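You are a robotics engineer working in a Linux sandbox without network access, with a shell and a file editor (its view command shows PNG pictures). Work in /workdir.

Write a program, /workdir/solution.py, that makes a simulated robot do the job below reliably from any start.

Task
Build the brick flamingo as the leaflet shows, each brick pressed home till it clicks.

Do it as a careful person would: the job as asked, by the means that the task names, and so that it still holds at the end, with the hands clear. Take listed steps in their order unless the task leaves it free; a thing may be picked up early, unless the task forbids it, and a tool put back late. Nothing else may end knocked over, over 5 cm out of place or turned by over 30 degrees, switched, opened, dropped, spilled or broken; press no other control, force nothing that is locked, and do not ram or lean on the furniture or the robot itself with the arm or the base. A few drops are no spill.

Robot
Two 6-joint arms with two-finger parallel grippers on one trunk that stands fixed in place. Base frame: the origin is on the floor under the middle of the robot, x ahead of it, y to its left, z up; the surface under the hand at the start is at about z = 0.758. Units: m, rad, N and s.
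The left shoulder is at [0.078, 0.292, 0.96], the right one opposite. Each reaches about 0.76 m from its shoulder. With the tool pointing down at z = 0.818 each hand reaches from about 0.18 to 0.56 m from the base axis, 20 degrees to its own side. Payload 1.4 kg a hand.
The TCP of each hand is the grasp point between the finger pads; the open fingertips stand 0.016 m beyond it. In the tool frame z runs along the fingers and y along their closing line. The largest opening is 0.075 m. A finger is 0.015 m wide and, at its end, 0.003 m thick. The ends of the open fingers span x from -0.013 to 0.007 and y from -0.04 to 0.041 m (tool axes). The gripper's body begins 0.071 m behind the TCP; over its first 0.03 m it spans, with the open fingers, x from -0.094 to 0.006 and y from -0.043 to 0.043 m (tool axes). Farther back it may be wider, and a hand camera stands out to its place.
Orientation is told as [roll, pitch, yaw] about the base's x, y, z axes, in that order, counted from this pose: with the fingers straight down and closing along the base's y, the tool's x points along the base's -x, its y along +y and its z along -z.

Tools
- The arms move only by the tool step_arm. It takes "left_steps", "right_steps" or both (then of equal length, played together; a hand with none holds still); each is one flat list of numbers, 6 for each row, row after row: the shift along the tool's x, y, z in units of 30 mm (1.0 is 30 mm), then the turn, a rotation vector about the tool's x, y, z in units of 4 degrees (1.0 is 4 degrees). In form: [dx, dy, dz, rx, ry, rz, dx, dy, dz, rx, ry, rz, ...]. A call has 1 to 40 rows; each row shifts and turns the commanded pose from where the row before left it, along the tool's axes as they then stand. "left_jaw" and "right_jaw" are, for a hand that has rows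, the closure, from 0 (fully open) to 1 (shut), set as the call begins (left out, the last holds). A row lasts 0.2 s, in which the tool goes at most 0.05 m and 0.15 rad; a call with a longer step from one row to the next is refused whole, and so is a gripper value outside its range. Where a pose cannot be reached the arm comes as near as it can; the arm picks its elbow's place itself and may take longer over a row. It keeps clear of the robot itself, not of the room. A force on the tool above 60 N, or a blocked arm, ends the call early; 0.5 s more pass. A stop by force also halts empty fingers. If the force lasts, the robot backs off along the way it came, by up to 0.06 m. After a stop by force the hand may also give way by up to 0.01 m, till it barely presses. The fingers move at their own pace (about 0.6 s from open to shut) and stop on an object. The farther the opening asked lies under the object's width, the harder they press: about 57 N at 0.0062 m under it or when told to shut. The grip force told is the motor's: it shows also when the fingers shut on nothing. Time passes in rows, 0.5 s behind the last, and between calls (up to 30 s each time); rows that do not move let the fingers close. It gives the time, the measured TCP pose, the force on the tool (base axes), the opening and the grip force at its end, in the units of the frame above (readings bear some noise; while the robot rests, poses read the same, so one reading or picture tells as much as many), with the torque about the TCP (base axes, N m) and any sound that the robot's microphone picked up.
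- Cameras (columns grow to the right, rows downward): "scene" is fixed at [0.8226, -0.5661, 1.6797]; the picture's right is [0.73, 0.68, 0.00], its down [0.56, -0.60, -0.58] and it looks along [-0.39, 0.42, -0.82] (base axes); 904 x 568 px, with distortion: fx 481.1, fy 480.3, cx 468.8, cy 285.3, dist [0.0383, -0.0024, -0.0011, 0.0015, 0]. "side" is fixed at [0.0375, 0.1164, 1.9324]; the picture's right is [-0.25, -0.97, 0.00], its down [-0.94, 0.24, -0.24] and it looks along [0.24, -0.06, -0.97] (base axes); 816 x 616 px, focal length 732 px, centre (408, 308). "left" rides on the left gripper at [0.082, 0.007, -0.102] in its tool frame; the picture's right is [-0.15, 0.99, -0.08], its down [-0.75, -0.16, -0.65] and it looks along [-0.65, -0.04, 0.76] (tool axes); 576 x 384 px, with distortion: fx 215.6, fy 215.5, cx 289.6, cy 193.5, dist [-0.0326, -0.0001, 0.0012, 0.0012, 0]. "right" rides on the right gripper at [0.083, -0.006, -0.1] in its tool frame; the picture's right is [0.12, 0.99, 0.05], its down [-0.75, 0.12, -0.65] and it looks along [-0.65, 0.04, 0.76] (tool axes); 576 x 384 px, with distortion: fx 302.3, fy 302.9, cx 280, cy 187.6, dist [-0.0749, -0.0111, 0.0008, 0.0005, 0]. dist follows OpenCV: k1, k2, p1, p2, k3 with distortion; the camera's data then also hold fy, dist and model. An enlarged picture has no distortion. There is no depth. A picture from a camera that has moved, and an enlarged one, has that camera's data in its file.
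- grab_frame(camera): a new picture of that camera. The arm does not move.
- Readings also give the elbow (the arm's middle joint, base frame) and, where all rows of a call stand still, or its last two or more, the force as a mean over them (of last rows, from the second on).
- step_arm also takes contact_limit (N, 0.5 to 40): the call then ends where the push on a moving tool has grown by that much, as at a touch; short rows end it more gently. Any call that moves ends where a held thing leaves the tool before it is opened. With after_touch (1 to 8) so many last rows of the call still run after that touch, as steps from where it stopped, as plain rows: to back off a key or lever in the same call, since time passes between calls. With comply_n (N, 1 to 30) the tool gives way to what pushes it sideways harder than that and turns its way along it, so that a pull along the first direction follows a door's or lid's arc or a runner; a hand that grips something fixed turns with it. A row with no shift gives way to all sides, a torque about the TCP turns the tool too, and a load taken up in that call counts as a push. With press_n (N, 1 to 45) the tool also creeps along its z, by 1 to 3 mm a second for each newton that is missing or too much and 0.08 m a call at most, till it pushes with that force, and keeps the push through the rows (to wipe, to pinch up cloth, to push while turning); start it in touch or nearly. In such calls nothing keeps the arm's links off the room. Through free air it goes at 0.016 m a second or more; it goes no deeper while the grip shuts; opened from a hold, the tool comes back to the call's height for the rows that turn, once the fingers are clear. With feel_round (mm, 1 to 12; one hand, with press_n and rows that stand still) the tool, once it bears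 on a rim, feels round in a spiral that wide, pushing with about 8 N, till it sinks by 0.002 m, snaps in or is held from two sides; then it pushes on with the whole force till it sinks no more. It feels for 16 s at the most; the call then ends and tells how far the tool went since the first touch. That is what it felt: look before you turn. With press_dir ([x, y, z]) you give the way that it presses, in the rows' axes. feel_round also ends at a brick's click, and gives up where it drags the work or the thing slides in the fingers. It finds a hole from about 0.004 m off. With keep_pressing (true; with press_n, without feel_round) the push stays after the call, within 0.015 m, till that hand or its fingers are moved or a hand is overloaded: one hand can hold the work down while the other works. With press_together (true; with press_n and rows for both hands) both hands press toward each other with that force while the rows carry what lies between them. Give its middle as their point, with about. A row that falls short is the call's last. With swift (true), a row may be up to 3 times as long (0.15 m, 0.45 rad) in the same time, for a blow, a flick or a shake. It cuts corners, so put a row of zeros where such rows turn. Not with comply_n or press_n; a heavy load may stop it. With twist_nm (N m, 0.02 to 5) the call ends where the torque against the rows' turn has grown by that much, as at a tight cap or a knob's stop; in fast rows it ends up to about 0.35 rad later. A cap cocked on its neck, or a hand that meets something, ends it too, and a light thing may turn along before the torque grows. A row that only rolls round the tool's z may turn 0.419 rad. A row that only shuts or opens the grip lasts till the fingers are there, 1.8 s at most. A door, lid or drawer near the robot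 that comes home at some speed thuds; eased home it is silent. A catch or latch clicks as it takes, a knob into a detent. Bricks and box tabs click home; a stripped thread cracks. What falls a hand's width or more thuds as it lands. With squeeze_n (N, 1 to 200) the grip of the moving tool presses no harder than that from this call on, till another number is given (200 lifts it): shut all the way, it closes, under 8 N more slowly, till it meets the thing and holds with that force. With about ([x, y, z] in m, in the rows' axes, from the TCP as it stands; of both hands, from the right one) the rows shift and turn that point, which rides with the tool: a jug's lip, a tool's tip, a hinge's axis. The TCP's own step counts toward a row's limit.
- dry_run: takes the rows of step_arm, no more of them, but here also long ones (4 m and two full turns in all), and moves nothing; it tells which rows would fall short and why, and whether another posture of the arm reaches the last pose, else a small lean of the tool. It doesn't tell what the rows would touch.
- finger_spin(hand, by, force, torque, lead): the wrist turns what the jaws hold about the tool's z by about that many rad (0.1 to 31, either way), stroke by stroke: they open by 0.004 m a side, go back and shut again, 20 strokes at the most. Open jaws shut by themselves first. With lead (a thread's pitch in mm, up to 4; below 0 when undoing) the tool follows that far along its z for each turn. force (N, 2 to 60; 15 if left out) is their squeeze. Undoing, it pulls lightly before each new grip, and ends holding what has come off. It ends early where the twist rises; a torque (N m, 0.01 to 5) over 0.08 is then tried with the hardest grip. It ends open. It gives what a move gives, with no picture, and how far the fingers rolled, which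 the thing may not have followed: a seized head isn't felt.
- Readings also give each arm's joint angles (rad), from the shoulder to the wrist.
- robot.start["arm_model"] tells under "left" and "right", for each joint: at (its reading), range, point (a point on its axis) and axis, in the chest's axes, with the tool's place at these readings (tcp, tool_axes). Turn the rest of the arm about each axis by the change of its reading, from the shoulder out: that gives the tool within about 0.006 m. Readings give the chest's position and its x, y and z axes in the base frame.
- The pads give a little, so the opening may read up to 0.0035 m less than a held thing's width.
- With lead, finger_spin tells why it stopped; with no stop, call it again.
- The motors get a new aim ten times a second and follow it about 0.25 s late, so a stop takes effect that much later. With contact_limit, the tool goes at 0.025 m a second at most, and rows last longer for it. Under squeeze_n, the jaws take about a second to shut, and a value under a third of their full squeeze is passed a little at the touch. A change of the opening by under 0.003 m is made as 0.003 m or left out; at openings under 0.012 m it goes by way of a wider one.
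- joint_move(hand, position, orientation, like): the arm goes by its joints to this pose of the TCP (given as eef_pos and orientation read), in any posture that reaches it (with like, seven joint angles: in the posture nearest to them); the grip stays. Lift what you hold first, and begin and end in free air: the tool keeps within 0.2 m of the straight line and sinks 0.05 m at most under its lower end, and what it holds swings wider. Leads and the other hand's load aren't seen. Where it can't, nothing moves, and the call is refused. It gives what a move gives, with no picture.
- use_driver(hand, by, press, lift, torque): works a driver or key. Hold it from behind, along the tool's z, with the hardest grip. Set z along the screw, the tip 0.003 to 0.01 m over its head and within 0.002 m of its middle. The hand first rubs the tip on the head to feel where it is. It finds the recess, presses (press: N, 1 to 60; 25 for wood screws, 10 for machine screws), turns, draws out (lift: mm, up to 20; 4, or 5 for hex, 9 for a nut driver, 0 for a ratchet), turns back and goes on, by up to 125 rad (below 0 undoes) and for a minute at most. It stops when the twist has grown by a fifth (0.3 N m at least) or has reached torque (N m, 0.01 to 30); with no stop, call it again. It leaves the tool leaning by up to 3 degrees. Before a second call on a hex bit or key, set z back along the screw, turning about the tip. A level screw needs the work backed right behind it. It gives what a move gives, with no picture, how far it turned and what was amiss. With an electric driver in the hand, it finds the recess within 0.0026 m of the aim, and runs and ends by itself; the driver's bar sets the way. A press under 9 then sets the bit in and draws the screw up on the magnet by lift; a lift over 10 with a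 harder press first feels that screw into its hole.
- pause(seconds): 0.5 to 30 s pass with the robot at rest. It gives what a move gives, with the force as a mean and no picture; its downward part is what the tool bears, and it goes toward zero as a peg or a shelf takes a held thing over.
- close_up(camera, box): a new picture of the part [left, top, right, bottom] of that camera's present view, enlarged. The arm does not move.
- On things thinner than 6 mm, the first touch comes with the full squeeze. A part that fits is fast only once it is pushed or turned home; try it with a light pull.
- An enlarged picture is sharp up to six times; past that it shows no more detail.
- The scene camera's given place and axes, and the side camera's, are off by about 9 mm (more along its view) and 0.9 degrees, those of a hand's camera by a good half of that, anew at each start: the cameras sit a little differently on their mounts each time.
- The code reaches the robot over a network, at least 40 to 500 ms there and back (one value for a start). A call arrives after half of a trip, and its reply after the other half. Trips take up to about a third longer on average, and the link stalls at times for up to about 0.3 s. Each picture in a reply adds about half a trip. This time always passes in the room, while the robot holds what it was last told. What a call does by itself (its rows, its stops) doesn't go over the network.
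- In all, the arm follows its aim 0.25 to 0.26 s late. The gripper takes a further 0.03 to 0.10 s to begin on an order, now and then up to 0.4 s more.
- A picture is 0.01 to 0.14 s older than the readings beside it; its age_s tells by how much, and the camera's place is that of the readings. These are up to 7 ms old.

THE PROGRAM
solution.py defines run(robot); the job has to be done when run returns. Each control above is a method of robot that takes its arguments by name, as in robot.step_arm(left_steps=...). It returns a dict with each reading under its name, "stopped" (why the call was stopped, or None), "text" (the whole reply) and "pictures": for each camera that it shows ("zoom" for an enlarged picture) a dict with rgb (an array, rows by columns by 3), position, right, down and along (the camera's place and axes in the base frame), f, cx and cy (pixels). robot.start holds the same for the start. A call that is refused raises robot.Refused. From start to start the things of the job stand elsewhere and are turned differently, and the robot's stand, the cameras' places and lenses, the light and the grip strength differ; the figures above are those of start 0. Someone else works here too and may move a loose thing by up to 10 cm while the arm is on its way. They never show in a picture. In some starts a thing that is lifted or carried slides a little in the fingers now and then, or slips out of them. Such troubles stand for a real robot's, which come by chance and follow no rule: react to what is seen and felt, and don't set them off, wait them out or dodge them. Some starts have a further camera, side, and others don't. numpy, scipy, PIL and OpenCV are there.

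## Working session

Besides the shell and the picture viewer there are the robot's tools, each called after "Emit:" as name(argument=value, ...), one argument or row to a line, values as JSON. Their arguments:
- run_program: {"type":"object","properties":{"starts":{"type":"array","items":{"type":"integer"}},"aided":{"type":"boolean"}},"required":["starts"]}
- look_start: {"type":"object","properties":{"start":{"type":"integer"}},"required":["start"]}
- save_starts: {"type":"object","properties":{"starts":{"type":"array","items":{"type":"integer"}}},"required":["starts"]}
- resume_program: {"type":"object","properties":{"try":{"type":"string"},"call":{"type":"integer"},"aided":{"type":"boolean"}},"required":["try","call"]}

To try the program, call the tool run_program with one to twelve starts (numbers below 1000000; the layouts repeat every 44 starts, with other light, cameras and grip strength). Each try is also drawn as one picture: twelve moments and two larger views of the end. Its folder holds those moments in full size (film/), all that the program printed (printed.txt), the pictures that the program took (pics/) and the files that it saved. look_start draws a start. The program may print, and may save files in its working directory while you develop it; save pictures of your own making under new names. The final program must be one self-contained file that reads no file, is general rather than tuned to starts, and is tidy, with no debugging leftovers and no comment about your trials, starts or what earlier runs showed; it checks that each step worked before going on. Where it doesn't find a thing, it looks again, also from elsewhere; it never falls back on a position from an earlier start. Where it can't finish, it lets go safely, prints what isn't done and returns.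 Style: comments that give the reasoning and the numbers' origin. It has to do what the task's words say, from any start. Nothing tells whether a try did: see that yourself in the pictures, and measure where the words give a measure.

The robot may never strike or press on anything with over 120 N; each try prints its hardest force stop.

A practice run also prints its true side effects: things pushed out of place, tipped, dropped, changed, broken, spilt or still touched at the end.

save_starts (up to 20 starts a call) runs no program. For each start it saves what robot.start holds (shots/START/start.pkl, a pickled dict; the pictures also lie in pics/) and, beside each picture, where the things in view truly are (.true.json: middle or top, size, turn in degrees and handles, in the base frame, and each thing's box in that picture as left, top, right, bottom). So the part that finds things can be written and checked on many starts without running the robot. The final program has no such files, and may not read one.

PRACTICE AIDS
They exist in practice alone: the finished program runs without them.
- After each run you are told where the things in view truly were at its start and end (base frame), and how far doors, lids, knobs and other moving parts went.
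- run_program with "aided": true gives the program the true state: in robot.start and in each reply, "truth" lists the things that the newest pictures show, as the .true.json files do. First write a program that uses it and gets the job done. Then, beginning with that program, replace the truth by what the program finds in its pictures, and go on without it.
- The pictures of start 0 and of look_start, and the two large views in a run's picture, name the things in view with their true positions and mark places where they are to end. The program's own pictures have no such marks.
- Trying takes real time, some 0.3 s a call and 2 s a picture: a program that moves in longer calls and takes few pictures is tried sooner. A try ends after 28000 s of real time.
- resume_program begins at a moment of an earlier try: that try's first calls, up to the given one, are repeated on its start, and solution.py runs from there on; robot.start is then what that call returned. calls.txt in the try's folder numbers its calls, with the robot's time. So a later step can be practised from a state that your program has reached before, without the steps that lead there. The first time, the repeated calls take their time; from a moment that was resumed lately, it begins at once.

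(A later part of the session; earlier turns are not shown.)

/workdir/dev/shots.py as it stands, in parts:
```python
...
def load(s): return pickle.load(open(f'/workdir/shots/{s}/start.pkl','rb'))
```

```bash
cd /workdir && cat src/e_arm.py src/f_calib.py dev/exp.py
```

```text
from d_find import *


# ----------------------------------------------------------------------------
# An arm with its hand camera
# ----------------------------------------------------------------------------

WIDEST = 75 * MM
ROW_UNITS = np.repeat([30 * MM, 4 * DEG], 3)
# How far each joint's command must lead before friction lets the joint follow (rad).
FRICTION = np.array([4.3, 13, 10, 7, 6, 8]) * 1e-3


def zoom_box(data, points, margin=1.1):
    """The part of a camera's view that shows these points (in the camera's frame)."""
    size = np.array(np.shape(data["rgb"])[1::-1], float)
    lens = np.array([[data["f"], 0, data["cx"]], [0, data.get("fy", data["f"]), data["cy"]], [0, 0, 1]])
    ahead = np.c_[np.clip(points[:, :2] / np.maximum(points[:, 2:], 1e-3), -1.4, 1.4), np.ones(len(points))]
    pixels = cv2.projectPoints(ahead, np.zeros(3), np.zeros(3), lens,
                               np.array(data.get("dist", np.zeros(5)), float))[0][:, 0]
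    low, high = np.clip(pixels.min(0), 0, size), np.clip(pixels.max(0), 0, size)
    half = size * np.clip(margin * ((high - low) / size).max(), 1 / 6, 1) / 2
    middle = np.clip((low + high) / 2, half, size - half)
    return [float(v) for v in np.r_[middle - half, middle + half]]


def ball(middle, radius):
    return middle + radius * np.vstack([np.eye(3), -np.eye(3)])


class Arm:
    """Poses are true ones: the readings corrected by the joints' zero errors."""

    def __init__(self, robot, hand):
        self.robot, self.hand, self.side = robot, hand, 1 if hand == "left" else -1
        self.kin = Kinematics(robot.start["arm_model"][hand], robot.start["chest position"])
        self.offsets = np.zeros(6)
        self.note(robot.start)
        self.aim = self.kin.forward(self.read)             # the commanded pose
        self.lens = robot.start["pictures"][hand]
        self.mount = inv(self.aim) @ told_frame(self.lens)
        self.mount_trust = belief(5 * MM, 0.5 * DEG)

    def note(self, reply):
        rotation = Rotation.from_euler("xyz", reply[self.hand + "_orientation"]).as_matrix()
        # The pose is told in finer steps than the joint angles are.
        self.read = self.kin.inverse(frame(rotation, reply[self.hand + "_eef_pos"]) @ FINGERS_DOWN)
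        self.gap = reply[self.hand + "_finger_gap"]
        self.force = np.array(reply.get(self.hand + "_mean force", reply[self.hand + "_wrist_force"]))
        self.reply = reply

    @property
    def joints(self):
        return self.read + self.offsets

    @property
    def pose(self):
        return self.kin.forward(self.joints)

    @property
    def camera(self):
        return self.pose @ self.mount

    def command(self, aims, gap=None, **options):
        """One step_arm call through these commanded poses."""
        rows = [to_twist(inv(a) @ b) / ROW_UNITS for a, b in zip([self.aim, *aims], aims)]
        options[self.hand + "_steps"] = [float(v) for v in np.ravel(rows)]
        if gap is not None:
            options[self.hand + "_jaw"] = float(np.clip(1 - gap / WIDEST, 0, 1))
        self.note(self.robot.step_arm(**options))
        self.aim = aims[-1]
        return self.reply

    def jump(self, joints):
        """Go straight to these joint angles. Unlike rows, which count from a
        commanded pose that contact may have shifted, this sets that pose anew."""
        aim = self.kin.forward(joints - self.offsets)
        angles = Rotation.from_matrix((aim @ FINGERS_DOWN)[:3, :3]).as_euler("xyz")
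        self.note(self.robot.joint_move(hand=self.hand, position=aim[:3, 3].tolist(), orientation=angles.tolist()))
        self.aim = aim

    def look(self, points, margin=1.1):
        """A hand-camera picture, enlarged round these points of the room."""
        box = zoom_box(self.lens, apply(inv(self.camera), points), margin)
        data = self.robot.close_up(camera=self.hand, box=box)["pictures"]["zoom"]
        return picture_from(data, self.camera, [(Jaws(self.gap), inv(self.mount))])

    def find_fingers(self):
        """Measure how the camera sits on the hand from the open fingers' outline."""
        parts = [(Jaws(self.gap), np.eye(4))]
        picture = self.look(apply(self.pose, parts[0][0].edges(None)[0]), 1.25)
        picture.screens = []
        told = inv(self.mount)
        guesses = [Outline(picture, parts, shift(z=depth) @ told).slide(shift(z=depth) @ told, 12 * MM, 3)
                   for depth in np.arange(-15, 16, 3) * MM]
        fit = Fit(picture, parts, max(guesses, key=lambda guess: guess[0])[1], prior=(told, self.mount_trust))
        if fit.score > 0.6:
            self.mount, self.mount_trust = inv(fit.pose), belief(0.5 * MM, 0.3 * DEG)
        return fit
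from e_arm import *


def calibrate(views):
    """Find the joints' zero errors from views of the base plate, which lies
    level and still: (arm, joint readings, plate in the camera frame) each.
    Sets them in the arms and gives the plate's frame."""
    arms = list(dict.fromkeys(arm for arm, _, _ in views))
    arm, read, seen = views[-1]
    first = arm.kin.forward(read + arm.offsets) @ arm.mount @ seen
    usual = np.array([1, 1, 1, 3, 2, 2]) * DEG           # the wrist is off the most

    def plate_of(x):
        return shift(*x[:3]) @ turn(EZ * x[3])

    def misfit(x):
        offsets = dict(zip(arms, x[4:].reshape(-1, 6)))
        rows = [offset / usual for offset in offsets.values()]
        for arm, read, seen in views:
            off = inv(plate_of(x)) @ arm.kin.forward(read + offsets[arm]) @ arm.mount @ seen
            if off[0, 0] < 0:                            # the plate looks the same turned round
                off = off @ turn(EZ * np.pi)
            rows.append(to_twist(off) / np.repeat([1 * MM, 0.2 * DEG], 3))
        return np.concatenate(rows)

    start = np.concatenate([first[:3, 3], [yaw_of(first)], *[arm.offsets for arm in arms]])
    result = optimize.least_squares(misfit, start, x_scale=0.01, loss="soft_l1", f_scale=2)
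    for arm, offsets in zip(arms, result.x[4:].reshape(-1, 6)):
        arm.offsets = offsets
    return plate_of(result.x), result.fun.reshape(-1, 6)
"""experiment helpers"""
from viz import *
import os, re
OUT=None
def say(*a):
    global OUT
    if OUT is None: OUT=open('out.txt','w')
    print(*a,file=OUT,flush=True)
def line(A,B,step=.04,ang=.13):
    v=to_twist(inv(A)@B); n=int(max(1,np.ceil(norm(v[:3])/step),np.ceil(norm(v[3:])/ang)))
    return [blend(A,B,(i+1)/n) for i in range(n)]
def aim_for(arm,T): return arm.kin.forward(arm.kin.inverse(T)-arm.offsets)
def go(arm,T,step=.04,**k): return arm.command(line(arm.aim,aim_for(arm,T),step),**k)
def ok(arm,T):
    q=arm.kin.inverse(T)-arm.offsets
    return bool(np.all((q>arm.kin.limits[:,0]+.06)&(q<arm.kin.limits[:,1]-.06)) and q[2]>-1.15)
def park(arm): go(arm,tool(.25,arm.side*.5,.98,arm.side*30))
def mmdeg(T): return to_twist(T)/np.repeat([MM,DEG],3)
def werr(A,B): return np.r_[(A-B)[:3,3]/MM,rotvec_of(A@inv(B))/DEG]
def setup(robot):
    arms={h:Arm(robot,h) for h in('left','right')}
    tr=[true_pose(t) for t in robot.start['truth']]; pl=tr[0][1]; table=pl[2,3]
    views=[]
    for A in arms.values():
        park(A); m=A.mount; f=A.find_fingers(); say(A.hand,'fingers',f.score,werr(A.mount,m))
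    for A in arms.values():
        c=pl[:3,3]; az=np.arctan2(*(c-A.kin.base)[1::-1])/DEG
        for yaw,pitch,dist in((0,-20,.36),(50,-5,.3),(0,0,.22),(-60,-5,.25),(-80*A.side,0,.3)):
            T=tool(0,0,0,az+yaw,pitch); d=T[:3,:3]@unit(np.array([-.25,0,1])); T[:3,3]=c-d*dist-T[:3,:3]@A.mount[:3,3]
            if not ok(A,T): continue
            go(A,T); pic=A.look(apply(pl,BASE.corners),1.3)
            S=[s for s in recognise(pic,table,c[:2]+np.array([[-.13],[.13]])) if s.shape is BASE]
            say(A.hand,yaw,[round(s.score,2) for s in S])
            if S: views.append((A,A.read,Fit(pic,[(BASE,np.eye(4))],S[0].fit.pose,blur=2).pose))
        park(A)
    plate,r=calibrate(views); say(r,werr(plate,pl),[A.offsets/DEG for A in arms.values()])
    return arms,plate,tr
def settle(arm,T,n=4,tol=.5*MM):
    want=arm.kin.inverse(T)-arm.offsets
    for i in range(n):
        e=want-arm.read; lead=arm.kin.inverse(arm.aim)-arm.read
        lead=np.where(np.abs(e)>np.array([.5,1.2,1.2,1.5,1.5,3])*1e-3,np.where(e*lead>0,np.sign(e)*np.maximum(np.abs(lead),.6*FRICTION),np.sign(e)*.6*FRICTION)+e,lead)
        arm.command([arm.kin.forward(arm.read+lead)])
        say('   settle',werr(arm.pose,T),(arm.read-want)*1000,(arm.kin.inverse(arm.aim)-arm.read)*1000)
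        if norm((arm.pose-T)[:2,3])<tol and abs((arm.pose-T)[2,3])<2*tol: break
def upright(T): return shift(*T[:3,3])@turn(EZ*yaw_of(T))
def locate(pic,parts,guess,radius,screens=(),blur=3):
    pose=inv(pic.camera)@guess
    if radius: pose=Outline(pic,parts,pose,screens,most=700).slide(pose,radius)[1]
    f=Fit(pic,parts,pose,screens,blur=blur); return Fit(pic,parts,f.pose,screens,blur=1.5)
def short(r): return r['stopped'],[l for l in r['text'].split('\n') if not re.match('(left|right)_|chest|time_s',l)],{k:v for k,v in r.items() if not re.match('(left|right)_|chest|time_s|text|pictures|stopped|truth',k)}.keys()
def save_state(name,robot,arms,**k):
    pickle.dump((robot.start,{h:{a:b for a,b in A.__dict__.items() if a!='robot'} for h,A in arms.items()},k),open(f'/tmp/{name}.pkl','wb')); say('STATE',name,'after call',robot.n)
def load_state(name,robot):
    st,d,k=pickle.load(open(f'/tmp/{name}.pkl','rb')); arms={}
    for h in d: A=arms[h]=Arm.__new__(Arm); A.__dict__.update(d[h]); A.robot=robot
    return arms,k
NP=[0]
def shot(pic,fits,tag=''):
    NP[0]+=1; cv2.imwrite(f'o{NP[0]:03d}_{tag}.jpg',overlay(pic,[(f.outline,f.pose) for f in fits],2))
def pick(A,shape,T,table,tip=5*MM,lean=0):
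    """returns brick in tool"""
    az=np.arctan2(*(T[:3,3]-A.kin.base)[1::-1])
    G=lambda k:turn(EZ*k*np.pi/2)@shift(z=tip)@turn(EY*lean)@shift(z=.016)@FINGERS_DOWN
    ks=range(4) if shape.symmetry==4 else (0,2)
    best=lambda T:min((T@G(k) for k in ks),key=lambda g:abs(wrap(yaw_of(g)+np.pi-az)))
    g=best(T); go(A,shift(z=.12)@g,gap=.055); go(A,shift(z=.045)@g)
    pic=A.look(ball(T[:3,3],shape.reach+.02)); S=[s for s in recognise(pic,table) if s.shape is shape]
    say('brick',[(round(s.score,2),werr(s.pose,T)) for s in S]); B=upright(S[0].pose); g=best(B); shot(pic,[S[0].fit],'hover')
    go(A,shift(z=.003)@g,step=.015); say(' down',werr(A.pose,g)); settle(A,g)
    held=inv(A.pose)@B
    r=A.command([A.aim]*4,gap=0); say(' grip',A.gap,r[A.hand+'_gripper_force'],werr(A.pose,g),A.force)
    go(A,shift(z=.08)@g)
    pic=A.look(ball(apply(A.pose@held,shape.middle),shape.reach+.008))
    f=locate(pic,[(shape,np.eye(4))],A.pose@held,4*MM); shot(pic,[f],'held')
    say(' held',f.score,mmdeg(inv(held)@A.mount@f.pose),'vs ideal',mmdeg(inv(B)@g@A.mount@f.pose),A.gap)
    return A.mount@f.pose
I4=np.eye(4)
def both(A,shape,held,parts,plate,slot,radius=0,tag=''):
    """measure held brick and structure in one picture; returns held, plate, error of brick in slot frame"""
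    c=apply(A.pose@held,shape.middle); t=(plate@slot)[:3,3]
    pic=A.look(np.vstack([ball(c,shape.reach+.005),ball(t,.05)]),1.0)
    f=locate(pic,[(shape,I4)],A.pose@held,2*MM)
    g=locate(pic,parts,plate,radius,[(shape,f.pose)]); shot(pic,[f,g],tag)
    e=inv(g.pose@slot)@f.pose
    say(' ',tag,'scores %.2f %.2f'%(f.score,g.score),'err',mmdeg(e),'slip',mmdeg(inv(held)@A.mount@f.pose),'plate',werr(pic.camera@g.pose,plate),'F',A.force)
    return A.mount@f.pose,pic.camera@g.pose,e
def truth_of(r,name):
    return [(t['centre'],t['yaw'],t['tilt']) for t in r.get('truth',[]) if name in t['name']]
def jac(A,p=None,q=None):
    q=A.joints if q is None else q
    L=A.kin.links(q); p=A.kin.forward(q)[:3,3] if p is None else p
    ax=np.array([l[:3,:3]@a for l,a in zip(L,A.kin.AXES)]); P=np.array([apply(l,x) for l,x in zip(L,A.kin.points)])
    return np.c_[np.cross(ax,p-P),ax]
```

```bash
cd /workdir && cat dev/rig.py dev/viz.py dev/shots.py dev/montage.py solution.py; cat /tmp/i.py /tmp/j.py; ls runs; ls /tmp/*.py /tmp/*.pkl
```

```text
"""dev helpers: logging proxy and a plain arm driver"""
import sys, pickle, time, numpy as np
sys.path.insert(0,'/workdir/src')
from a_geom import *
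np.set_printoptions(precision=2,suppress=True,linewidth=170)
class Log:
    def __init__(s,robot):
        s.robot=robot; s.start=robot.start; s.Refused=robot.Refused; s.f=open('log.pkl','wb'); s.n=0
        pickle.dump(('start',{},robot.start),s.f)
    def note(s,tag,data): pickle.dump(('note',tag,data),s.f); s.f.flush()
    def __getattr__(s,name):
        def call(**k):
            r=getattr(s.robot,name)(**k); s.n+=1
            pickle.dump((name,k,r),s.f); s.f.flush(); return r
        return call
def read_log(d):
    out=[]
    with open(f'/workdir/runs/{d}/log.pkl','rb') as f:
        while True:
            try: out.append(pickle.load(f))
            except EOFError: return out
def pose(r,h): return frame(Rotation.from_euler('xyz',r[h+'_orientation']).as_matrix(),r[h+'_eef_pos'])@FINGERS_DOWN
class Plain:
    def __init__(s,robot,h):
        s.robot=robot; s.h=h
        st=robot.start
        am=st.get('arm_model') or pickle.load(open('/workdir/shots/0/start.pkl','rb'))['arm_model']
        s.kin=Kinematics(am[h],[0,0,.96]); s.C=pose(st,h); s.M=s.C.copy(); s.r=st
    def send(s,path,jaw=None,**k):
        rows=[]; p=s.C
        for T in path:
            v=to_twist(inv(p)@T); p=T; rows+=list(v[:3]/.03)+list(v[3:]/(4*DEG))
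        k[s.h+'_steps']=[float(x) for x in rows]
        if jaw is not None: k[s.h+'_jaw']=jaw
        s.r=s.robot.step_arm(**k); s.C=p.copy(); s.M=pose(s.r,s.h); return s.r
    def line(s,T,step=.035,ang=.12):
        v=to_twist(inv(s.C)@T); n=int(max(1,np.ceil(norm(v[:3])/step),np.ceil(norm(v[3:])/ang)))
        return [blend(s.C,T,(i+1)/n) for i in range(n)]
    def go(s,T,step=.035,**k): return s.send(s.line(T,step),**k)
    def err(s,T=None):
        T=s.C if T is None else T
        return np.r_[(s.M[:3,3]-T[:3,3])/MM, rotvec_of(s.M@inv(T))/DEG]
def tool(x,y,z,yaw=0,pitch=0,roll=0): return shift(x,y,z)@turn(EZ*yaw*DEG)@turn(EY*pitch*DEG)@turn(EX*roll*DEG)@FINGERS_DOWN
def project(p,X):
    d=np.asarray(X)-p['position']; z=d@p['along']
    return np.stack([p['cx']+p['f']*(d@p['right'])/z,p['cy']+p['f']*(d@p['down'])/z],-1)
from rig import *
from f_calib import *
from montage import montage
NAMES={'light blue base plate':'BASE','light green two-by-two building plate':'GREEN_PLATE','orange round brick':'ORANGE_ROUND','pink two-by-six brick':'PINK_6','pink two-by-four brick':'PINK_4','pink two-by-three brick':'PINK_3','pink round brick':'PINK_ROUND','pink two-by-two building plate':'PINK_PLATE','white two-by-two sloped brick':'WHITE_SLOPE','red two-by-two sloped brick':'RED_SLOPE','black two-by-two sloped brick':'BLACK_SLOPE','white one-by-two brick':'WHITE_1'}
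import b_shapes
def true_pose(t):
    sh=getattr(b_shapes,NAMES[t['name']]); y=t['yaw']*DEG
    if sh.name=='white 1x2 brick': y+=np.pi/2
    return sh,shift(t['centre'][0],t['centre'][1],(t['centre'][2]+sum(t['foot_top_z']))/3-(sh.height+.0042)/2)@turn(EZ*y)
def overlay(pic,items,k=2,crop=None):
    im=cv2.resize(pic.rgb[...,::-1].astype(np.uint8),None,fx=k,fy=k,interpolation=cv2.INTER_CUBIC)
    cols=[(0,255,0),(0,255,255),(255,255,0),(0,0,255)]
    allp=[]
    for i,(o,p) in enumerate(items):
        px=o.draw(p)[0] if len(o) else np.zeros((0,2)); allp.append(px)
        for u in (px+.5)*k-.5: cv2.circle(im,(int(u[0]*16),int(u[1]*16)),10,cols[i%4],-1,cv2.LINE_AA,4)
    if crop and len(allp[0]):
        c=(allp[0].min(0)+allp[0].max(0))/2*k; w=np.ptp(allp[0],axis=0).max()*k*1.25
        im=cv2.resize(cv2.getRectSubPix(im,(int(w),int(w)),(float(c[0]),float(c[1]))),(crop,crop),interpolation=cv2.INTER_AREA)
    return im
def undistorted(p,k=1):
    K=np.array([[p['f'],0,p['cx']-.5],[0,p.get('fy',p['f']),p['cy']-.5],[0,0,1]]); N=K.copy(); N[1,1]=N[0,0]
    N[:2,:2]*=k; N[:2,2]=(N[:2,2]+.5)*k-.5; h,w=p['rgb'].shape[:2]
    m=cv2.initUndistortRectifyMap(K,np.array(p.get('dist',[0.]*5),float),None,N,(w*k,h*k),cv2.CV_32FC1)
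    return dict(p,rgb=cv2.remap(np.asarray(p['rgb']),*m,cv2.INTER_CUBIC),f=p['f']*k,cx=p['cx']*k,cy=p['cy']*k)
import pickle, json, glob, os, numpy as np
def starts(): return sorted(int(s) for s in os.listdir('/workdir/shots'))
def truth(s):
    things={}
    for f in glob.glob(f'/workdir/shots/{s}/pics/*.true.json'):
        for t in json.load(open(f))['things']:
            things[(t['name'],tuple(t['centre']))]=t
    return list(things.values())
def load(s): return pickle.load(open(f'/workdir/shots/{s}/start.pkl','rb'))
import sys, cv2, numpy as np
def montage(imgs, cols, out, w=None, labels=None):
    ims=[]
    for i,im in enumerate(imgs):
        if isinstance(im,str): im=cv2.imread(im)
        if im is None: im=np.zeros((100,100,3),np.uint8)
        if w: im=cv2.resize(im,(w,int(im.shape[0]*w/im.shape[1])),interpolation=cv2.INTER_AREA if w<im.shape[1] else cv2.INTER_CUBIC)
        im=im.copy()
        if labels:
            cv2.putText(im,str(labels[i]),(4,18),0,0.55,(0,0,0),3); cv2.putText(im,str(labels[i]),(4,18),0,0.55,(0,255,255),1)
        ims.append(im)
    H=max(i.shape[0] for i in ims); W=max(i.shape[1] for i in ims)
    rows=(len(ims)+cols-1)//cols
    M=np.zeros((rows*H,cols*W,3),np.uint8)
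    for k,im in enumerate(ims):
        r,c=divmod(k,cols); M[r*H:r*H+im.shape[0],c*W:c*W+im.shape[1]]=im
    cv2.imwrite(out,M)
if __name__=='__main__':
    out,cols,w=sys.argv[1],int(sys.argv[2]),int(sys.argv[3])
    montage(sys.argv[4:],cols,out,w,[a[-28:] for a in sys.argv[4:]])
import sys; sys.path.insert(0,'/workdir/dev')
from exp import *
def run(robot):
    robot=Log(robot)
    arms,k=load_state('s9c',robot); A=arms['left']; plate=k['plate']; held=k['held']; slot=k['slot']
    sh=ORANGE_ROUND; parts=[(BASE,I4)]
    goal=lambda h,x=0,y=0:upright(plate)@slot@shift(x,y,h)@inv(held)
    K=np.array([80,80,80,10,10,10.])
    def aim(h,x,y,F=(0,0,0)):
        q=A.kin.inverse(goal(h,x,y)); return A.kin.forward(q-A.offsets+jac(A,q=q)[:,:3]@F/K)
    c=np.zeros(2)
    for i in range(8):
        A.command(line(A.aim,aim(.014,*c),.008)+[aim(.014,*c)])
        held,plate,e=both(A,sh,held,parts,plate,slot,4*MM,'up')
        A.command(line(aim(.014,*c),aim(.0035,*c,(0,0,-5)),.003))
        held,plate,e=both(A,sh,held,parts,plate,slot,4*MM,'land'); say('      ',c/MM,short(A.reply)[1][1:])
        if e[2,3]<3*MM: break
        c-=.8*(e[:2,3]-[0,.0007])
    save_state('s9d',robot,arms,plate=plate,held=held,slot=slot,c=c)
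    for F in(8,12,16,20,25,30,36,20,10,2):
        A.command(line(A.aim,aim(.002,*c,(0,0,-F)),.004))
        held,_,e=both(A,sh,held,parts,plate,slot,4*MM,f'F{F}'); say('      ',short(A.reply)[1][1:],short(A.reply)[2])
    p=A.pose; r=A.command([A.aim]*3,gap=.045); say('open',werr(A.pose,p),short(r))
    go(A,goal(.05)); pic=A.look(apply(plate,BASE.corners))
    g=locate(pic,parts+[(sh,slot)],plate,5*MM); f=locate(pic,[(sh,I4)],pic.camera@g.pose@slot,0); g=locate(pic,parts,pic.camera@g.pose,0,[(sh,f.pose)]); shot(pic,[f,g],'end'); say(mmdeg(inv(g.pose@slot)@f.pose))
import sys; sys.path.insert(0,'dev')
from viz import *
same=lambda a,b:a is b
cols=[];ims=[];bad=[]
for d in sys.argv[1:]:
    L=read_log(d); tr=[true_pose(t) for t in L[0][2]['truth']]; table=tr[0][1][2,3]; res={}; fp=[]; t0=time.time(); n=0
    for name,k,r in L:
        if name!='close_up': continue
        pic=picture_from(r['pictures']['zoom']); n+=1; F=recognise(pic,table)
        cam=k['camera'] if k['camera'] in('scene','side') else 'hand'
        for s in F:
            i=np.argmin([norm((T-s.pose)[:2,3])+.03*(not same(_,s.shape)) for _,T in tr]); e=norm((tr[i][1]-s.pose)[:2,3])
            if e<.06 and same(tr[i][0],s.shape): res.setdefault(cam,{}).setdefault(i,[]).append(s.score)
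            elif s.fit.outline.share>.95:
                fp.append((round(s.score,2),s.shape.name,tr[i][0].name if e<.05 else ''))
                if s.score>.0: bad.append((overlay(pic,[(s.fit.outline,s.fit.pose)],3,200),'%.2f %.2f'%(s.score,s.fit.score)))
        ims.append(overlay(pic,[(s.fit.outline,s.fit.pose) for s in F if s.score>.5],1))
    print(d,n,'pics',(time.time()-t0)/n)
    for c in res: print(c,[round(max(res[c].get(i,[0])),2) for i in range(len(tr))])
    print(sorted(fp)[::-1][:6])
montage(ims[:12],3,'view/m1.png',w=500)
if bad: montage([b[0] for b in bad][:28],7,'view/m2.png',labels=[b[1] for b in bad])
import sys; sys.path.insert(0,'dev')
from exp import *
import shots
am=shots.load(0)['arm_model']; K={h:Kinematics(am[h],[0,0,.96]) for h in am if h in('left','right')}
k=K['left']; print(k.points,k.limits,k.upper,k.fore,k.fore_angle/DEG,k.wrist_in_tool,k.wrist_drop)
for a,b in((0,44),(1,45),(2,90)):
    A={t['name']:t for t in shots.truth(a)};B={t['name']:t for t in shots.truth(b)}
    print([(A[n]['yaw'],B[n]['yaw'],round(norm(np.subtract(A[n]['centre'],B[n]['centre'])[:2])*1000)) for n in A if n in B and 'round' not in n])
def feas(kin,T,bend=20):
    q=kin.inverse(T); return np.all((q>kin.limits[:,0]+.08)&(q<kin.limits[:,1]-.08),-1)&(q[...,2]+kin.fore_angle>bend*DEG)
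def G(k,lean,x=0): return turn(EZ*k*DEG)@shift(x,0,.008)@turn(-EY*lean*DEG)@shift(z=.016)@FINGERS_DOWN
leans=[0,10,-10,20,-20,30,-30,-40,-50]
def best(kin,P,ks,leans=leans,xs=(0,)):
    for l in leans:
        T=np.array([P@G(k,l,x) for k in ks for x in xs])
        if (feas(kin,T)&feas(kin,shift(z=.03)@T,12)).any(): return l
    return None
for s in list(range(34))+[1006]:
    tr=sorted([true_pose(t) for t in shots.truth(s)],key=lambda t:t[0] is not BASE); pl=tr[0][1]; out=[]
    for h in K:
        o=[]
        for fl in(0,1):
            P=pl@turn(EZ*fl*np.pi)
            o.append([best(K[h],P@shift(*p),(0,180)) for p in((-.064,-.032,.006),(-.032,0,.064),(.048,0,.141),(.032,0,.16))])
        out.append(' '.join('%3s'%('x' if v is None else v) for v in o[0])+' /'+' '.join('%3s'%('x' if v is None else v) for v in o[1]))
    far=[]
    for sh,T in tr[1:]:
        ks=range(0,360,15) if sh.form=='round' else (0,180) if sh is PINK_6 else (0,90,180,270)
        b=[best(K[h],T,ks,xs=(0,.032,-.032) if sh is PINK_6 else (0,)) for h in K]; b=[abs(v) for v in b if v is not None]
        r=min(norm((T[:3,3]-K[h].base)[:2]) for h in K)
        if not b or min(b)>=30: far.append('%s %.2f%s'%(sh.name[:9],r,'' if b else ' X'))
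    print(s,pl[:2,3],' | '.join(out),far)
002_start0
005_start0
006_start0
006_start11
006_start9
007_start25
007_start9
008_start11
008_start9
009_start15
009_start24
009_start6
009_start8
010_start9
011_start9
012_start9
013_start9
014_start9
015_start9
/tmp/a.py
/tmp/b.py
/tmp/bricks.pkl
/tmp/c.py
/tmp/cols.pkl
/tmp/d.py
/tmp/e.py
/tmp/f.py
/tmp/g.py
/tmp/h.py
/tmp/i.py
/tmp/j.py
/tmp/k.py
/tmp/plate.pkl
/tmp/s9a.pkl
/tmp/s9b.pkl
/tmp/s9c.pkl
/tmp/s9d.pkl
```

View /workdir/start0/pics/000_scene.png

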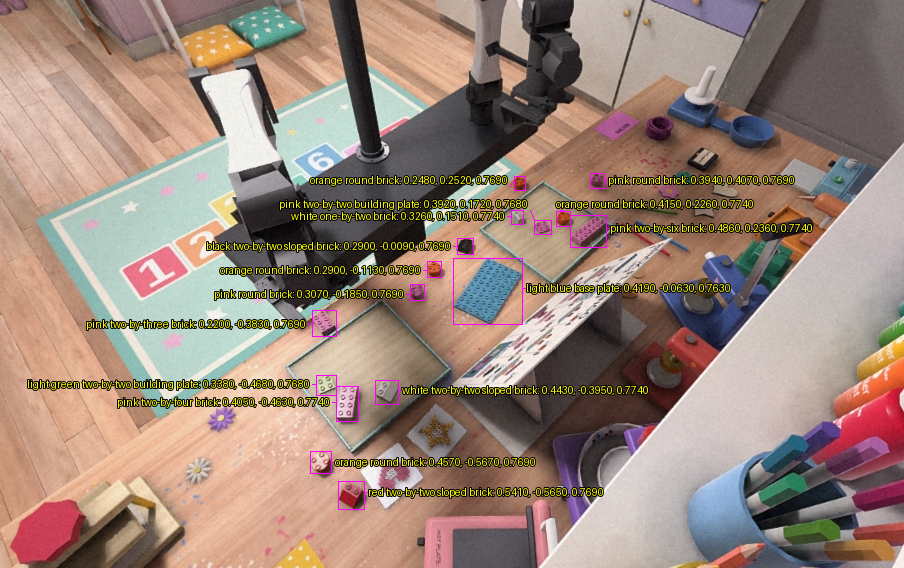

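```bash
cd /workdir && python3 -c "
import pickle,json
s=pickle.load(open('shots/0/start.pkl','rb'))
print(s.keys())
print(json.dumps(s['arm_model']['left']))
print(s['text'])
"; ls shots/0 shots/0/pics; cat shots/0/pics/*scene.true.json | head -c 3000; ls runs/002_start0
```

```text
dict_keys(['stopped', 'text', 'time_s', 'left_eef_pos', 'left_orientation', 'left_wrist_force', 'left_ft_torque', 'left_finger_gap', 'left_gripper_force', 'left_joint angles', 'left_elbow', 'right_eef_pos', 'right_orientation', 'right_wrist_force', 'right_ft_torque', 'right_finger_gap', 'right_gripper_force', 'right_joint angles', 'right_elbow', 'chest position', 'chest axes', 'pictures', 'arm_model'])
{"at": [0.41975, 0.07295, 0.0, 1.56713, 1.50238, 1.57882, 0.41329], "range": [[-2.58309, 3.01942], [-1.53589, 2.05949], [0.0, 0.0], [0.03491, 3.05433], [-1.53589, 1.53589], [0.03491, 3.10669], [-2.05949, 2.05949]], "point": [[0.06, 0.3, -0.0409], [0.0783, 0.2918, 0.0], [0.0783, 0.2918, 0.0], [0.0958, 0.284, 0.2633], [0.3228, 0.1827, 0.3062], [0.3588, 0.1667, 0.2322], [0.3228, 0.183, 0.1969]], "axis": [[0.0, 0.0, -1.0], [0.4075, 0.9132, 0.0], [0.0, 0.0, 0.0], [0.4075, 0.9132, 0.0], [0.4075, 0.9132, 0.0], [0.9132, -0.4075, -0.0009], [-0.0024, -0.0076, 1.0]], "slides": [false, false, false, false, false, false, false], "tcp": [0.2792, 0.1843, 0.0658], "tool_axes": [[-1.0, 0.0063, -0.0024], [0.0063, 1.0, 0.0076], [0.0024, 0.0076, -1.0]]}
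time_s: 0.0
left_eef_pos: [0.2793, 0.1842, 1.0257]
left_orientation: [0.007, -0.002, -0.007]
left_wrist_force: [0.3, -0.2, -0.1]
left_ft_torque: [0.01, -0.02, 0.01]
left_finger_gap: 0.075
left_gripper_force: 0.1
left_joint angles: [0.419, 0.073, 0.0, 1.567, 1.503, 1.58, 0.414]
left_elbow: [0.096, 0.284, 1.2231]
right_eef_pos: [0.2915, -0.4159, 1.0098]
right_orientation: [-0.009, 0.009, -0.004]
right_wrist_force: [0.8, 0.0, -0.5]
right_ft_torque: [0.02, 0.02, 0.03]
right_finger_gap: 0.075
right_gripper_force: 0.1
right_joint angles: [-0.393, 0.112, 0.0, 1.592, 1.443, 1.583, -0.389]
right_elbow: [0.106, -0.3189, 1.222]
chest position: [-0.0001, -0.0001, 0.9599]
chest axes: [[1.0, -0.0001, 0.0], [0.0001, 1.0, 0.0], [0.0, 0.0, 1.0]]
shots/0:
pics
start.pkl

shots/0/pics:
000_left.json
000_left.png
000_left.true.json
000_right.json
000_right.png
000_right.true.json
000_scene.json
000_scene.png
000_scene.true.json
000_side.json
000_side.png
000_side.true.json
{"time_s": 0.0, "things": [{"name": "light blue base plate", "centre": [0.419, -0.063, 0.763], "size": [0.16, 0.096, 0.011], "yaw": -77.0, "tilt": 0, "foot_top_z": [0.758, 0.768], "box": [453, 258, 522, 324]}, {"name": "light green two-by-two building plate", "centre": [0.338, -0.468, 0.768], "size": [0.032, 0.032, 0.011], "yaw": 69.0, "tilt": 0, "foot_top_z": [0.763, 0.773], "box": [316, 375, 336, 395]}, {"name": "orange round brick", "centre": [0.29, -0.113, 0.769], "size": [0.032, 0.032, 0.023], "yaw": 7.0, "tilt": 0, "foot_top_z": [0.758, 0.781], "box": [427, 261, 441, 277]}, {"name": "orange round brick", "centre": [0.248, 0.252, 0.769], "size": [0.032, 0.032, 0.023], "yaw": 111.0, "tilt": 0, "foot_top_z": [0.758, 0.781], "box": [514, 176, 525, 190]}, {"name": "orange round brick", "centre": [0.457, -0.567, 0.769], "size":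 [0.032, 0.032, 0.023], "yaw": -8.0, "tilt": 0, "foot_top_z": [0.758, 0.781], "box": [310, 451, 331, 473]}, {"name": "orange round brick", "centre": [0.415, 0.226, 0.774], "size": [0.032, 0.032, 0.023], "yaw": -77.0, "tilt": 0, "foot_top_z": [0.763, 0.786], "box": [556, 211, 570, 226]}, {"name": "pink two-by-six brick", "centre": [0.486, 0.236, 0.774], "size": [0.096, 0.032, 0.023], "yaw": 86.0, "tilt": 0, "foot_top_z": [0.763, 0.786], "box": [570, 215, 606, 247]}, {"name": "pink two-by-four brick", "centre": [0.405, -0.463, 0.774], "size": [0.064, 0.032, 0.023], "yaw": 133.0, "tilt": 0, "foot_top_z": [0.763, 0.786], "box": [336, 386, 358, 421]}, {"name": "white two-by-two sloped brick", "centre": [0.443, -0.395, 0.774], "size": [0.032, 0.032, 0.023], "yaw": 20.0, "tilt": 0, "foot_top_z": [0.763, 0.786], "box": [375, 380, 398, 404]}, {"name": "pink round brick", "centre": [0.394, 0.407, 0.769], "size": [0.032, 0.032, 0.023], "yaw": 7.0, "tilt": 0, "foot_top_z": [0.758, 0.781], "box": [590, 173, 604, 188]}, {"name": "red two-by-two sloped brick", "centre": [0.541, -0.565, 0.769], "size": [0.032, 0.032, 0.023], "yaw": -75.0, "tilt": 0, "foot_top_z": [0.758, 0.781], "box": [338, 481, 364, 509]}, {"name": "pink round brick", "centre": [0.307, -0.185, 0.769], "size": [0.032, 0.032, 0.023], "yaw": 50.0, "tilt": 0, "foot_top_z": [0.758, 0.781], "box": [410, 284, 424, 300]}, {"name": "pink two-by-three brick", "centre": [0.22, -0.383, 0.769], "size": [0.048, 0.032, 0.023], "yaw": 170.0, "tilt": 0, "foot_top_z": [0.758, 0.781], "box": [312, 310, 336, 336]}, {"name": "white one-by-two brick", "centre": [0.326, 0.151, 0.774], "size": [0.032, 0.016, 0.023], "yaw": 165.0, "tilt": 0, "foot_top_z": [0.763, 0.786], "box": [511, 210, 523, 224]}, {"name": "black two-by-two sloped brick",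 "centre": [0.29, -0.009, 0.769], "size": [0.032, 0.032, 0.023], "yaw": -156.0, "tilt": 0, "foot_top_z": [0.758, 0.781], "box": [457, 238, 473, 254]}, {"name": "pink two-by-two building plate", "centre": [0.392, 0.172, 0.768], "size": [0.032, 0.032, 0.011], "yaw": 155.0, "tilt": 0, "foot_top_z": [0.763, 0.773], "box": [534, 220, 551, 234]}]}calls.txt
film
film.png
leaf0.png
leaf1.png
leaf2.png
leaf3.png
leaf4.png
pics
printed.txt
solution.py
```

```bash
cd /workdir && python3 -c "
import cv2
for i in range(5): print(cv2.imread(f'runs/002_start0/leaf{i}.png').shape)
" && python3 dev/montage.py view/m1.png 2 900 runs/002_start0/leaf[1-4].png; python3 /tmp/j.py | head -24
```

```text
(616, 816, 3)
(616, 816, 3)
(616, 816, 3)
(616, 816, 3)
(616, 816, 3)
[[0.06 0.3  0.92]
 [0.08 0.3  0.96]
 [0.08 0.3  1.22]
 [0.32 0.3  1.28]
 [0.36 0.3  1.21]
 [0.32 0.3  1.17]] [[-3.02  2.58]
 [-1.54  2.06]
 [-1.54  1.48]
 [-3.11 -0.03]
 [-1.54  1.54]
 [-2.06  2.06]] 0.26399617421470334 0.25225205648319304 76.23858470086094 [-0.04  0.   -0.17] 0.07396580288452892
[(-77.0, -77.0, 0), (69.0, 69.0, 0), (86.0, 86.0, 0), (133.0, 133.0, 0), (20.0, 20.0, 0), (-75.0, -75.0, 0), (170.0, 170.0, 0), (165.0, 165.0, 0), (-156.0, -156.0, 0), (155.0, 155.0, 0)]
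[(-69.0, -69.0, 0), (82.0, 82.0, 0), (-129.0, -129.0, 1), (-25.0, -25.0, 0), (81.0, 81.0, 0), (84.0, 84.0, 0), (153.0, 153.0, 0), (111.0, 111.0, 0), (-160.0, -160.0, 0), (-55.0, -55.0, 0)]
[(-84.0, -84.0, 0), (173.0, 173.0, 0), (-98.0, -98.0, 0), (-77.0, -77.0, 0), (-67.0, -67.0, 0), (86.0, 86.0, 0), (1.0, 1.0, 0), (110.0, 110.0, 0), (146.0, 146.0, 0), (-79.0, -79.0, 0)]
0 [ 0.42 -0.06]   0  10  30  30 / 30  20  20  20 |   0   0   0   0 /  0   0   0 -10 []
1 [0.49 0.04]   0  10  30  30 / 30  20  10  20 | -10 -40   x   x /  x -40   x   x []
2 [ 0.46 -0.13]  10  30   x   x /  x   x  30   x |   0   0   0 -10 /  0   0   0 -10 ['orange ro 0.58', 'pink 2x4  0.59', 'white slo 0.57']
3 [0.49 0.1 ]   0   0  20  20 / 20  10  10  10 |   x   x   x   x /  x   x   x   x ['pink 2x4  0.58', 'white slo 0.59']
4 [0.49 0.19]   0   0 -10 -10 /  0   0   0 -10 |   x   x   x   x /  x   x   x   x ['orange ro 0.69 X', 'pink 2x4  0.58']
5 [0.49 0.03]   0  10  30  30 / 30  20  20  20 |   0 -30   x   x /  x -30 -50   x ['orange ro 0.60', 'pink 2x6  0.60']
6 [0.46 0.03]   0   0  30  30 / 20  20  10  20 |  10 -10 -30 -30 /  0   0 -30 -30 ['orange ro 0.62 X', 'pink 2x3  0.57']
7 [0.46 0.06]   0   0  20 -20 / 20  10   0 -10 |  30  30  30  30 / 10  20   x   x ['black slo 0.58', 'pink 2x2  0.60']
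8 [0.54 0.07]   0  20   x   x /  x  30 -20 -20 |   x   x   x   x /  x   x   x   x ['pink 2x4  0.60']
9 [0.41 0.05]   0   0  10  20 /  0   0   0   0 |  20  20  20  20 /  0  10  30  30 []
```

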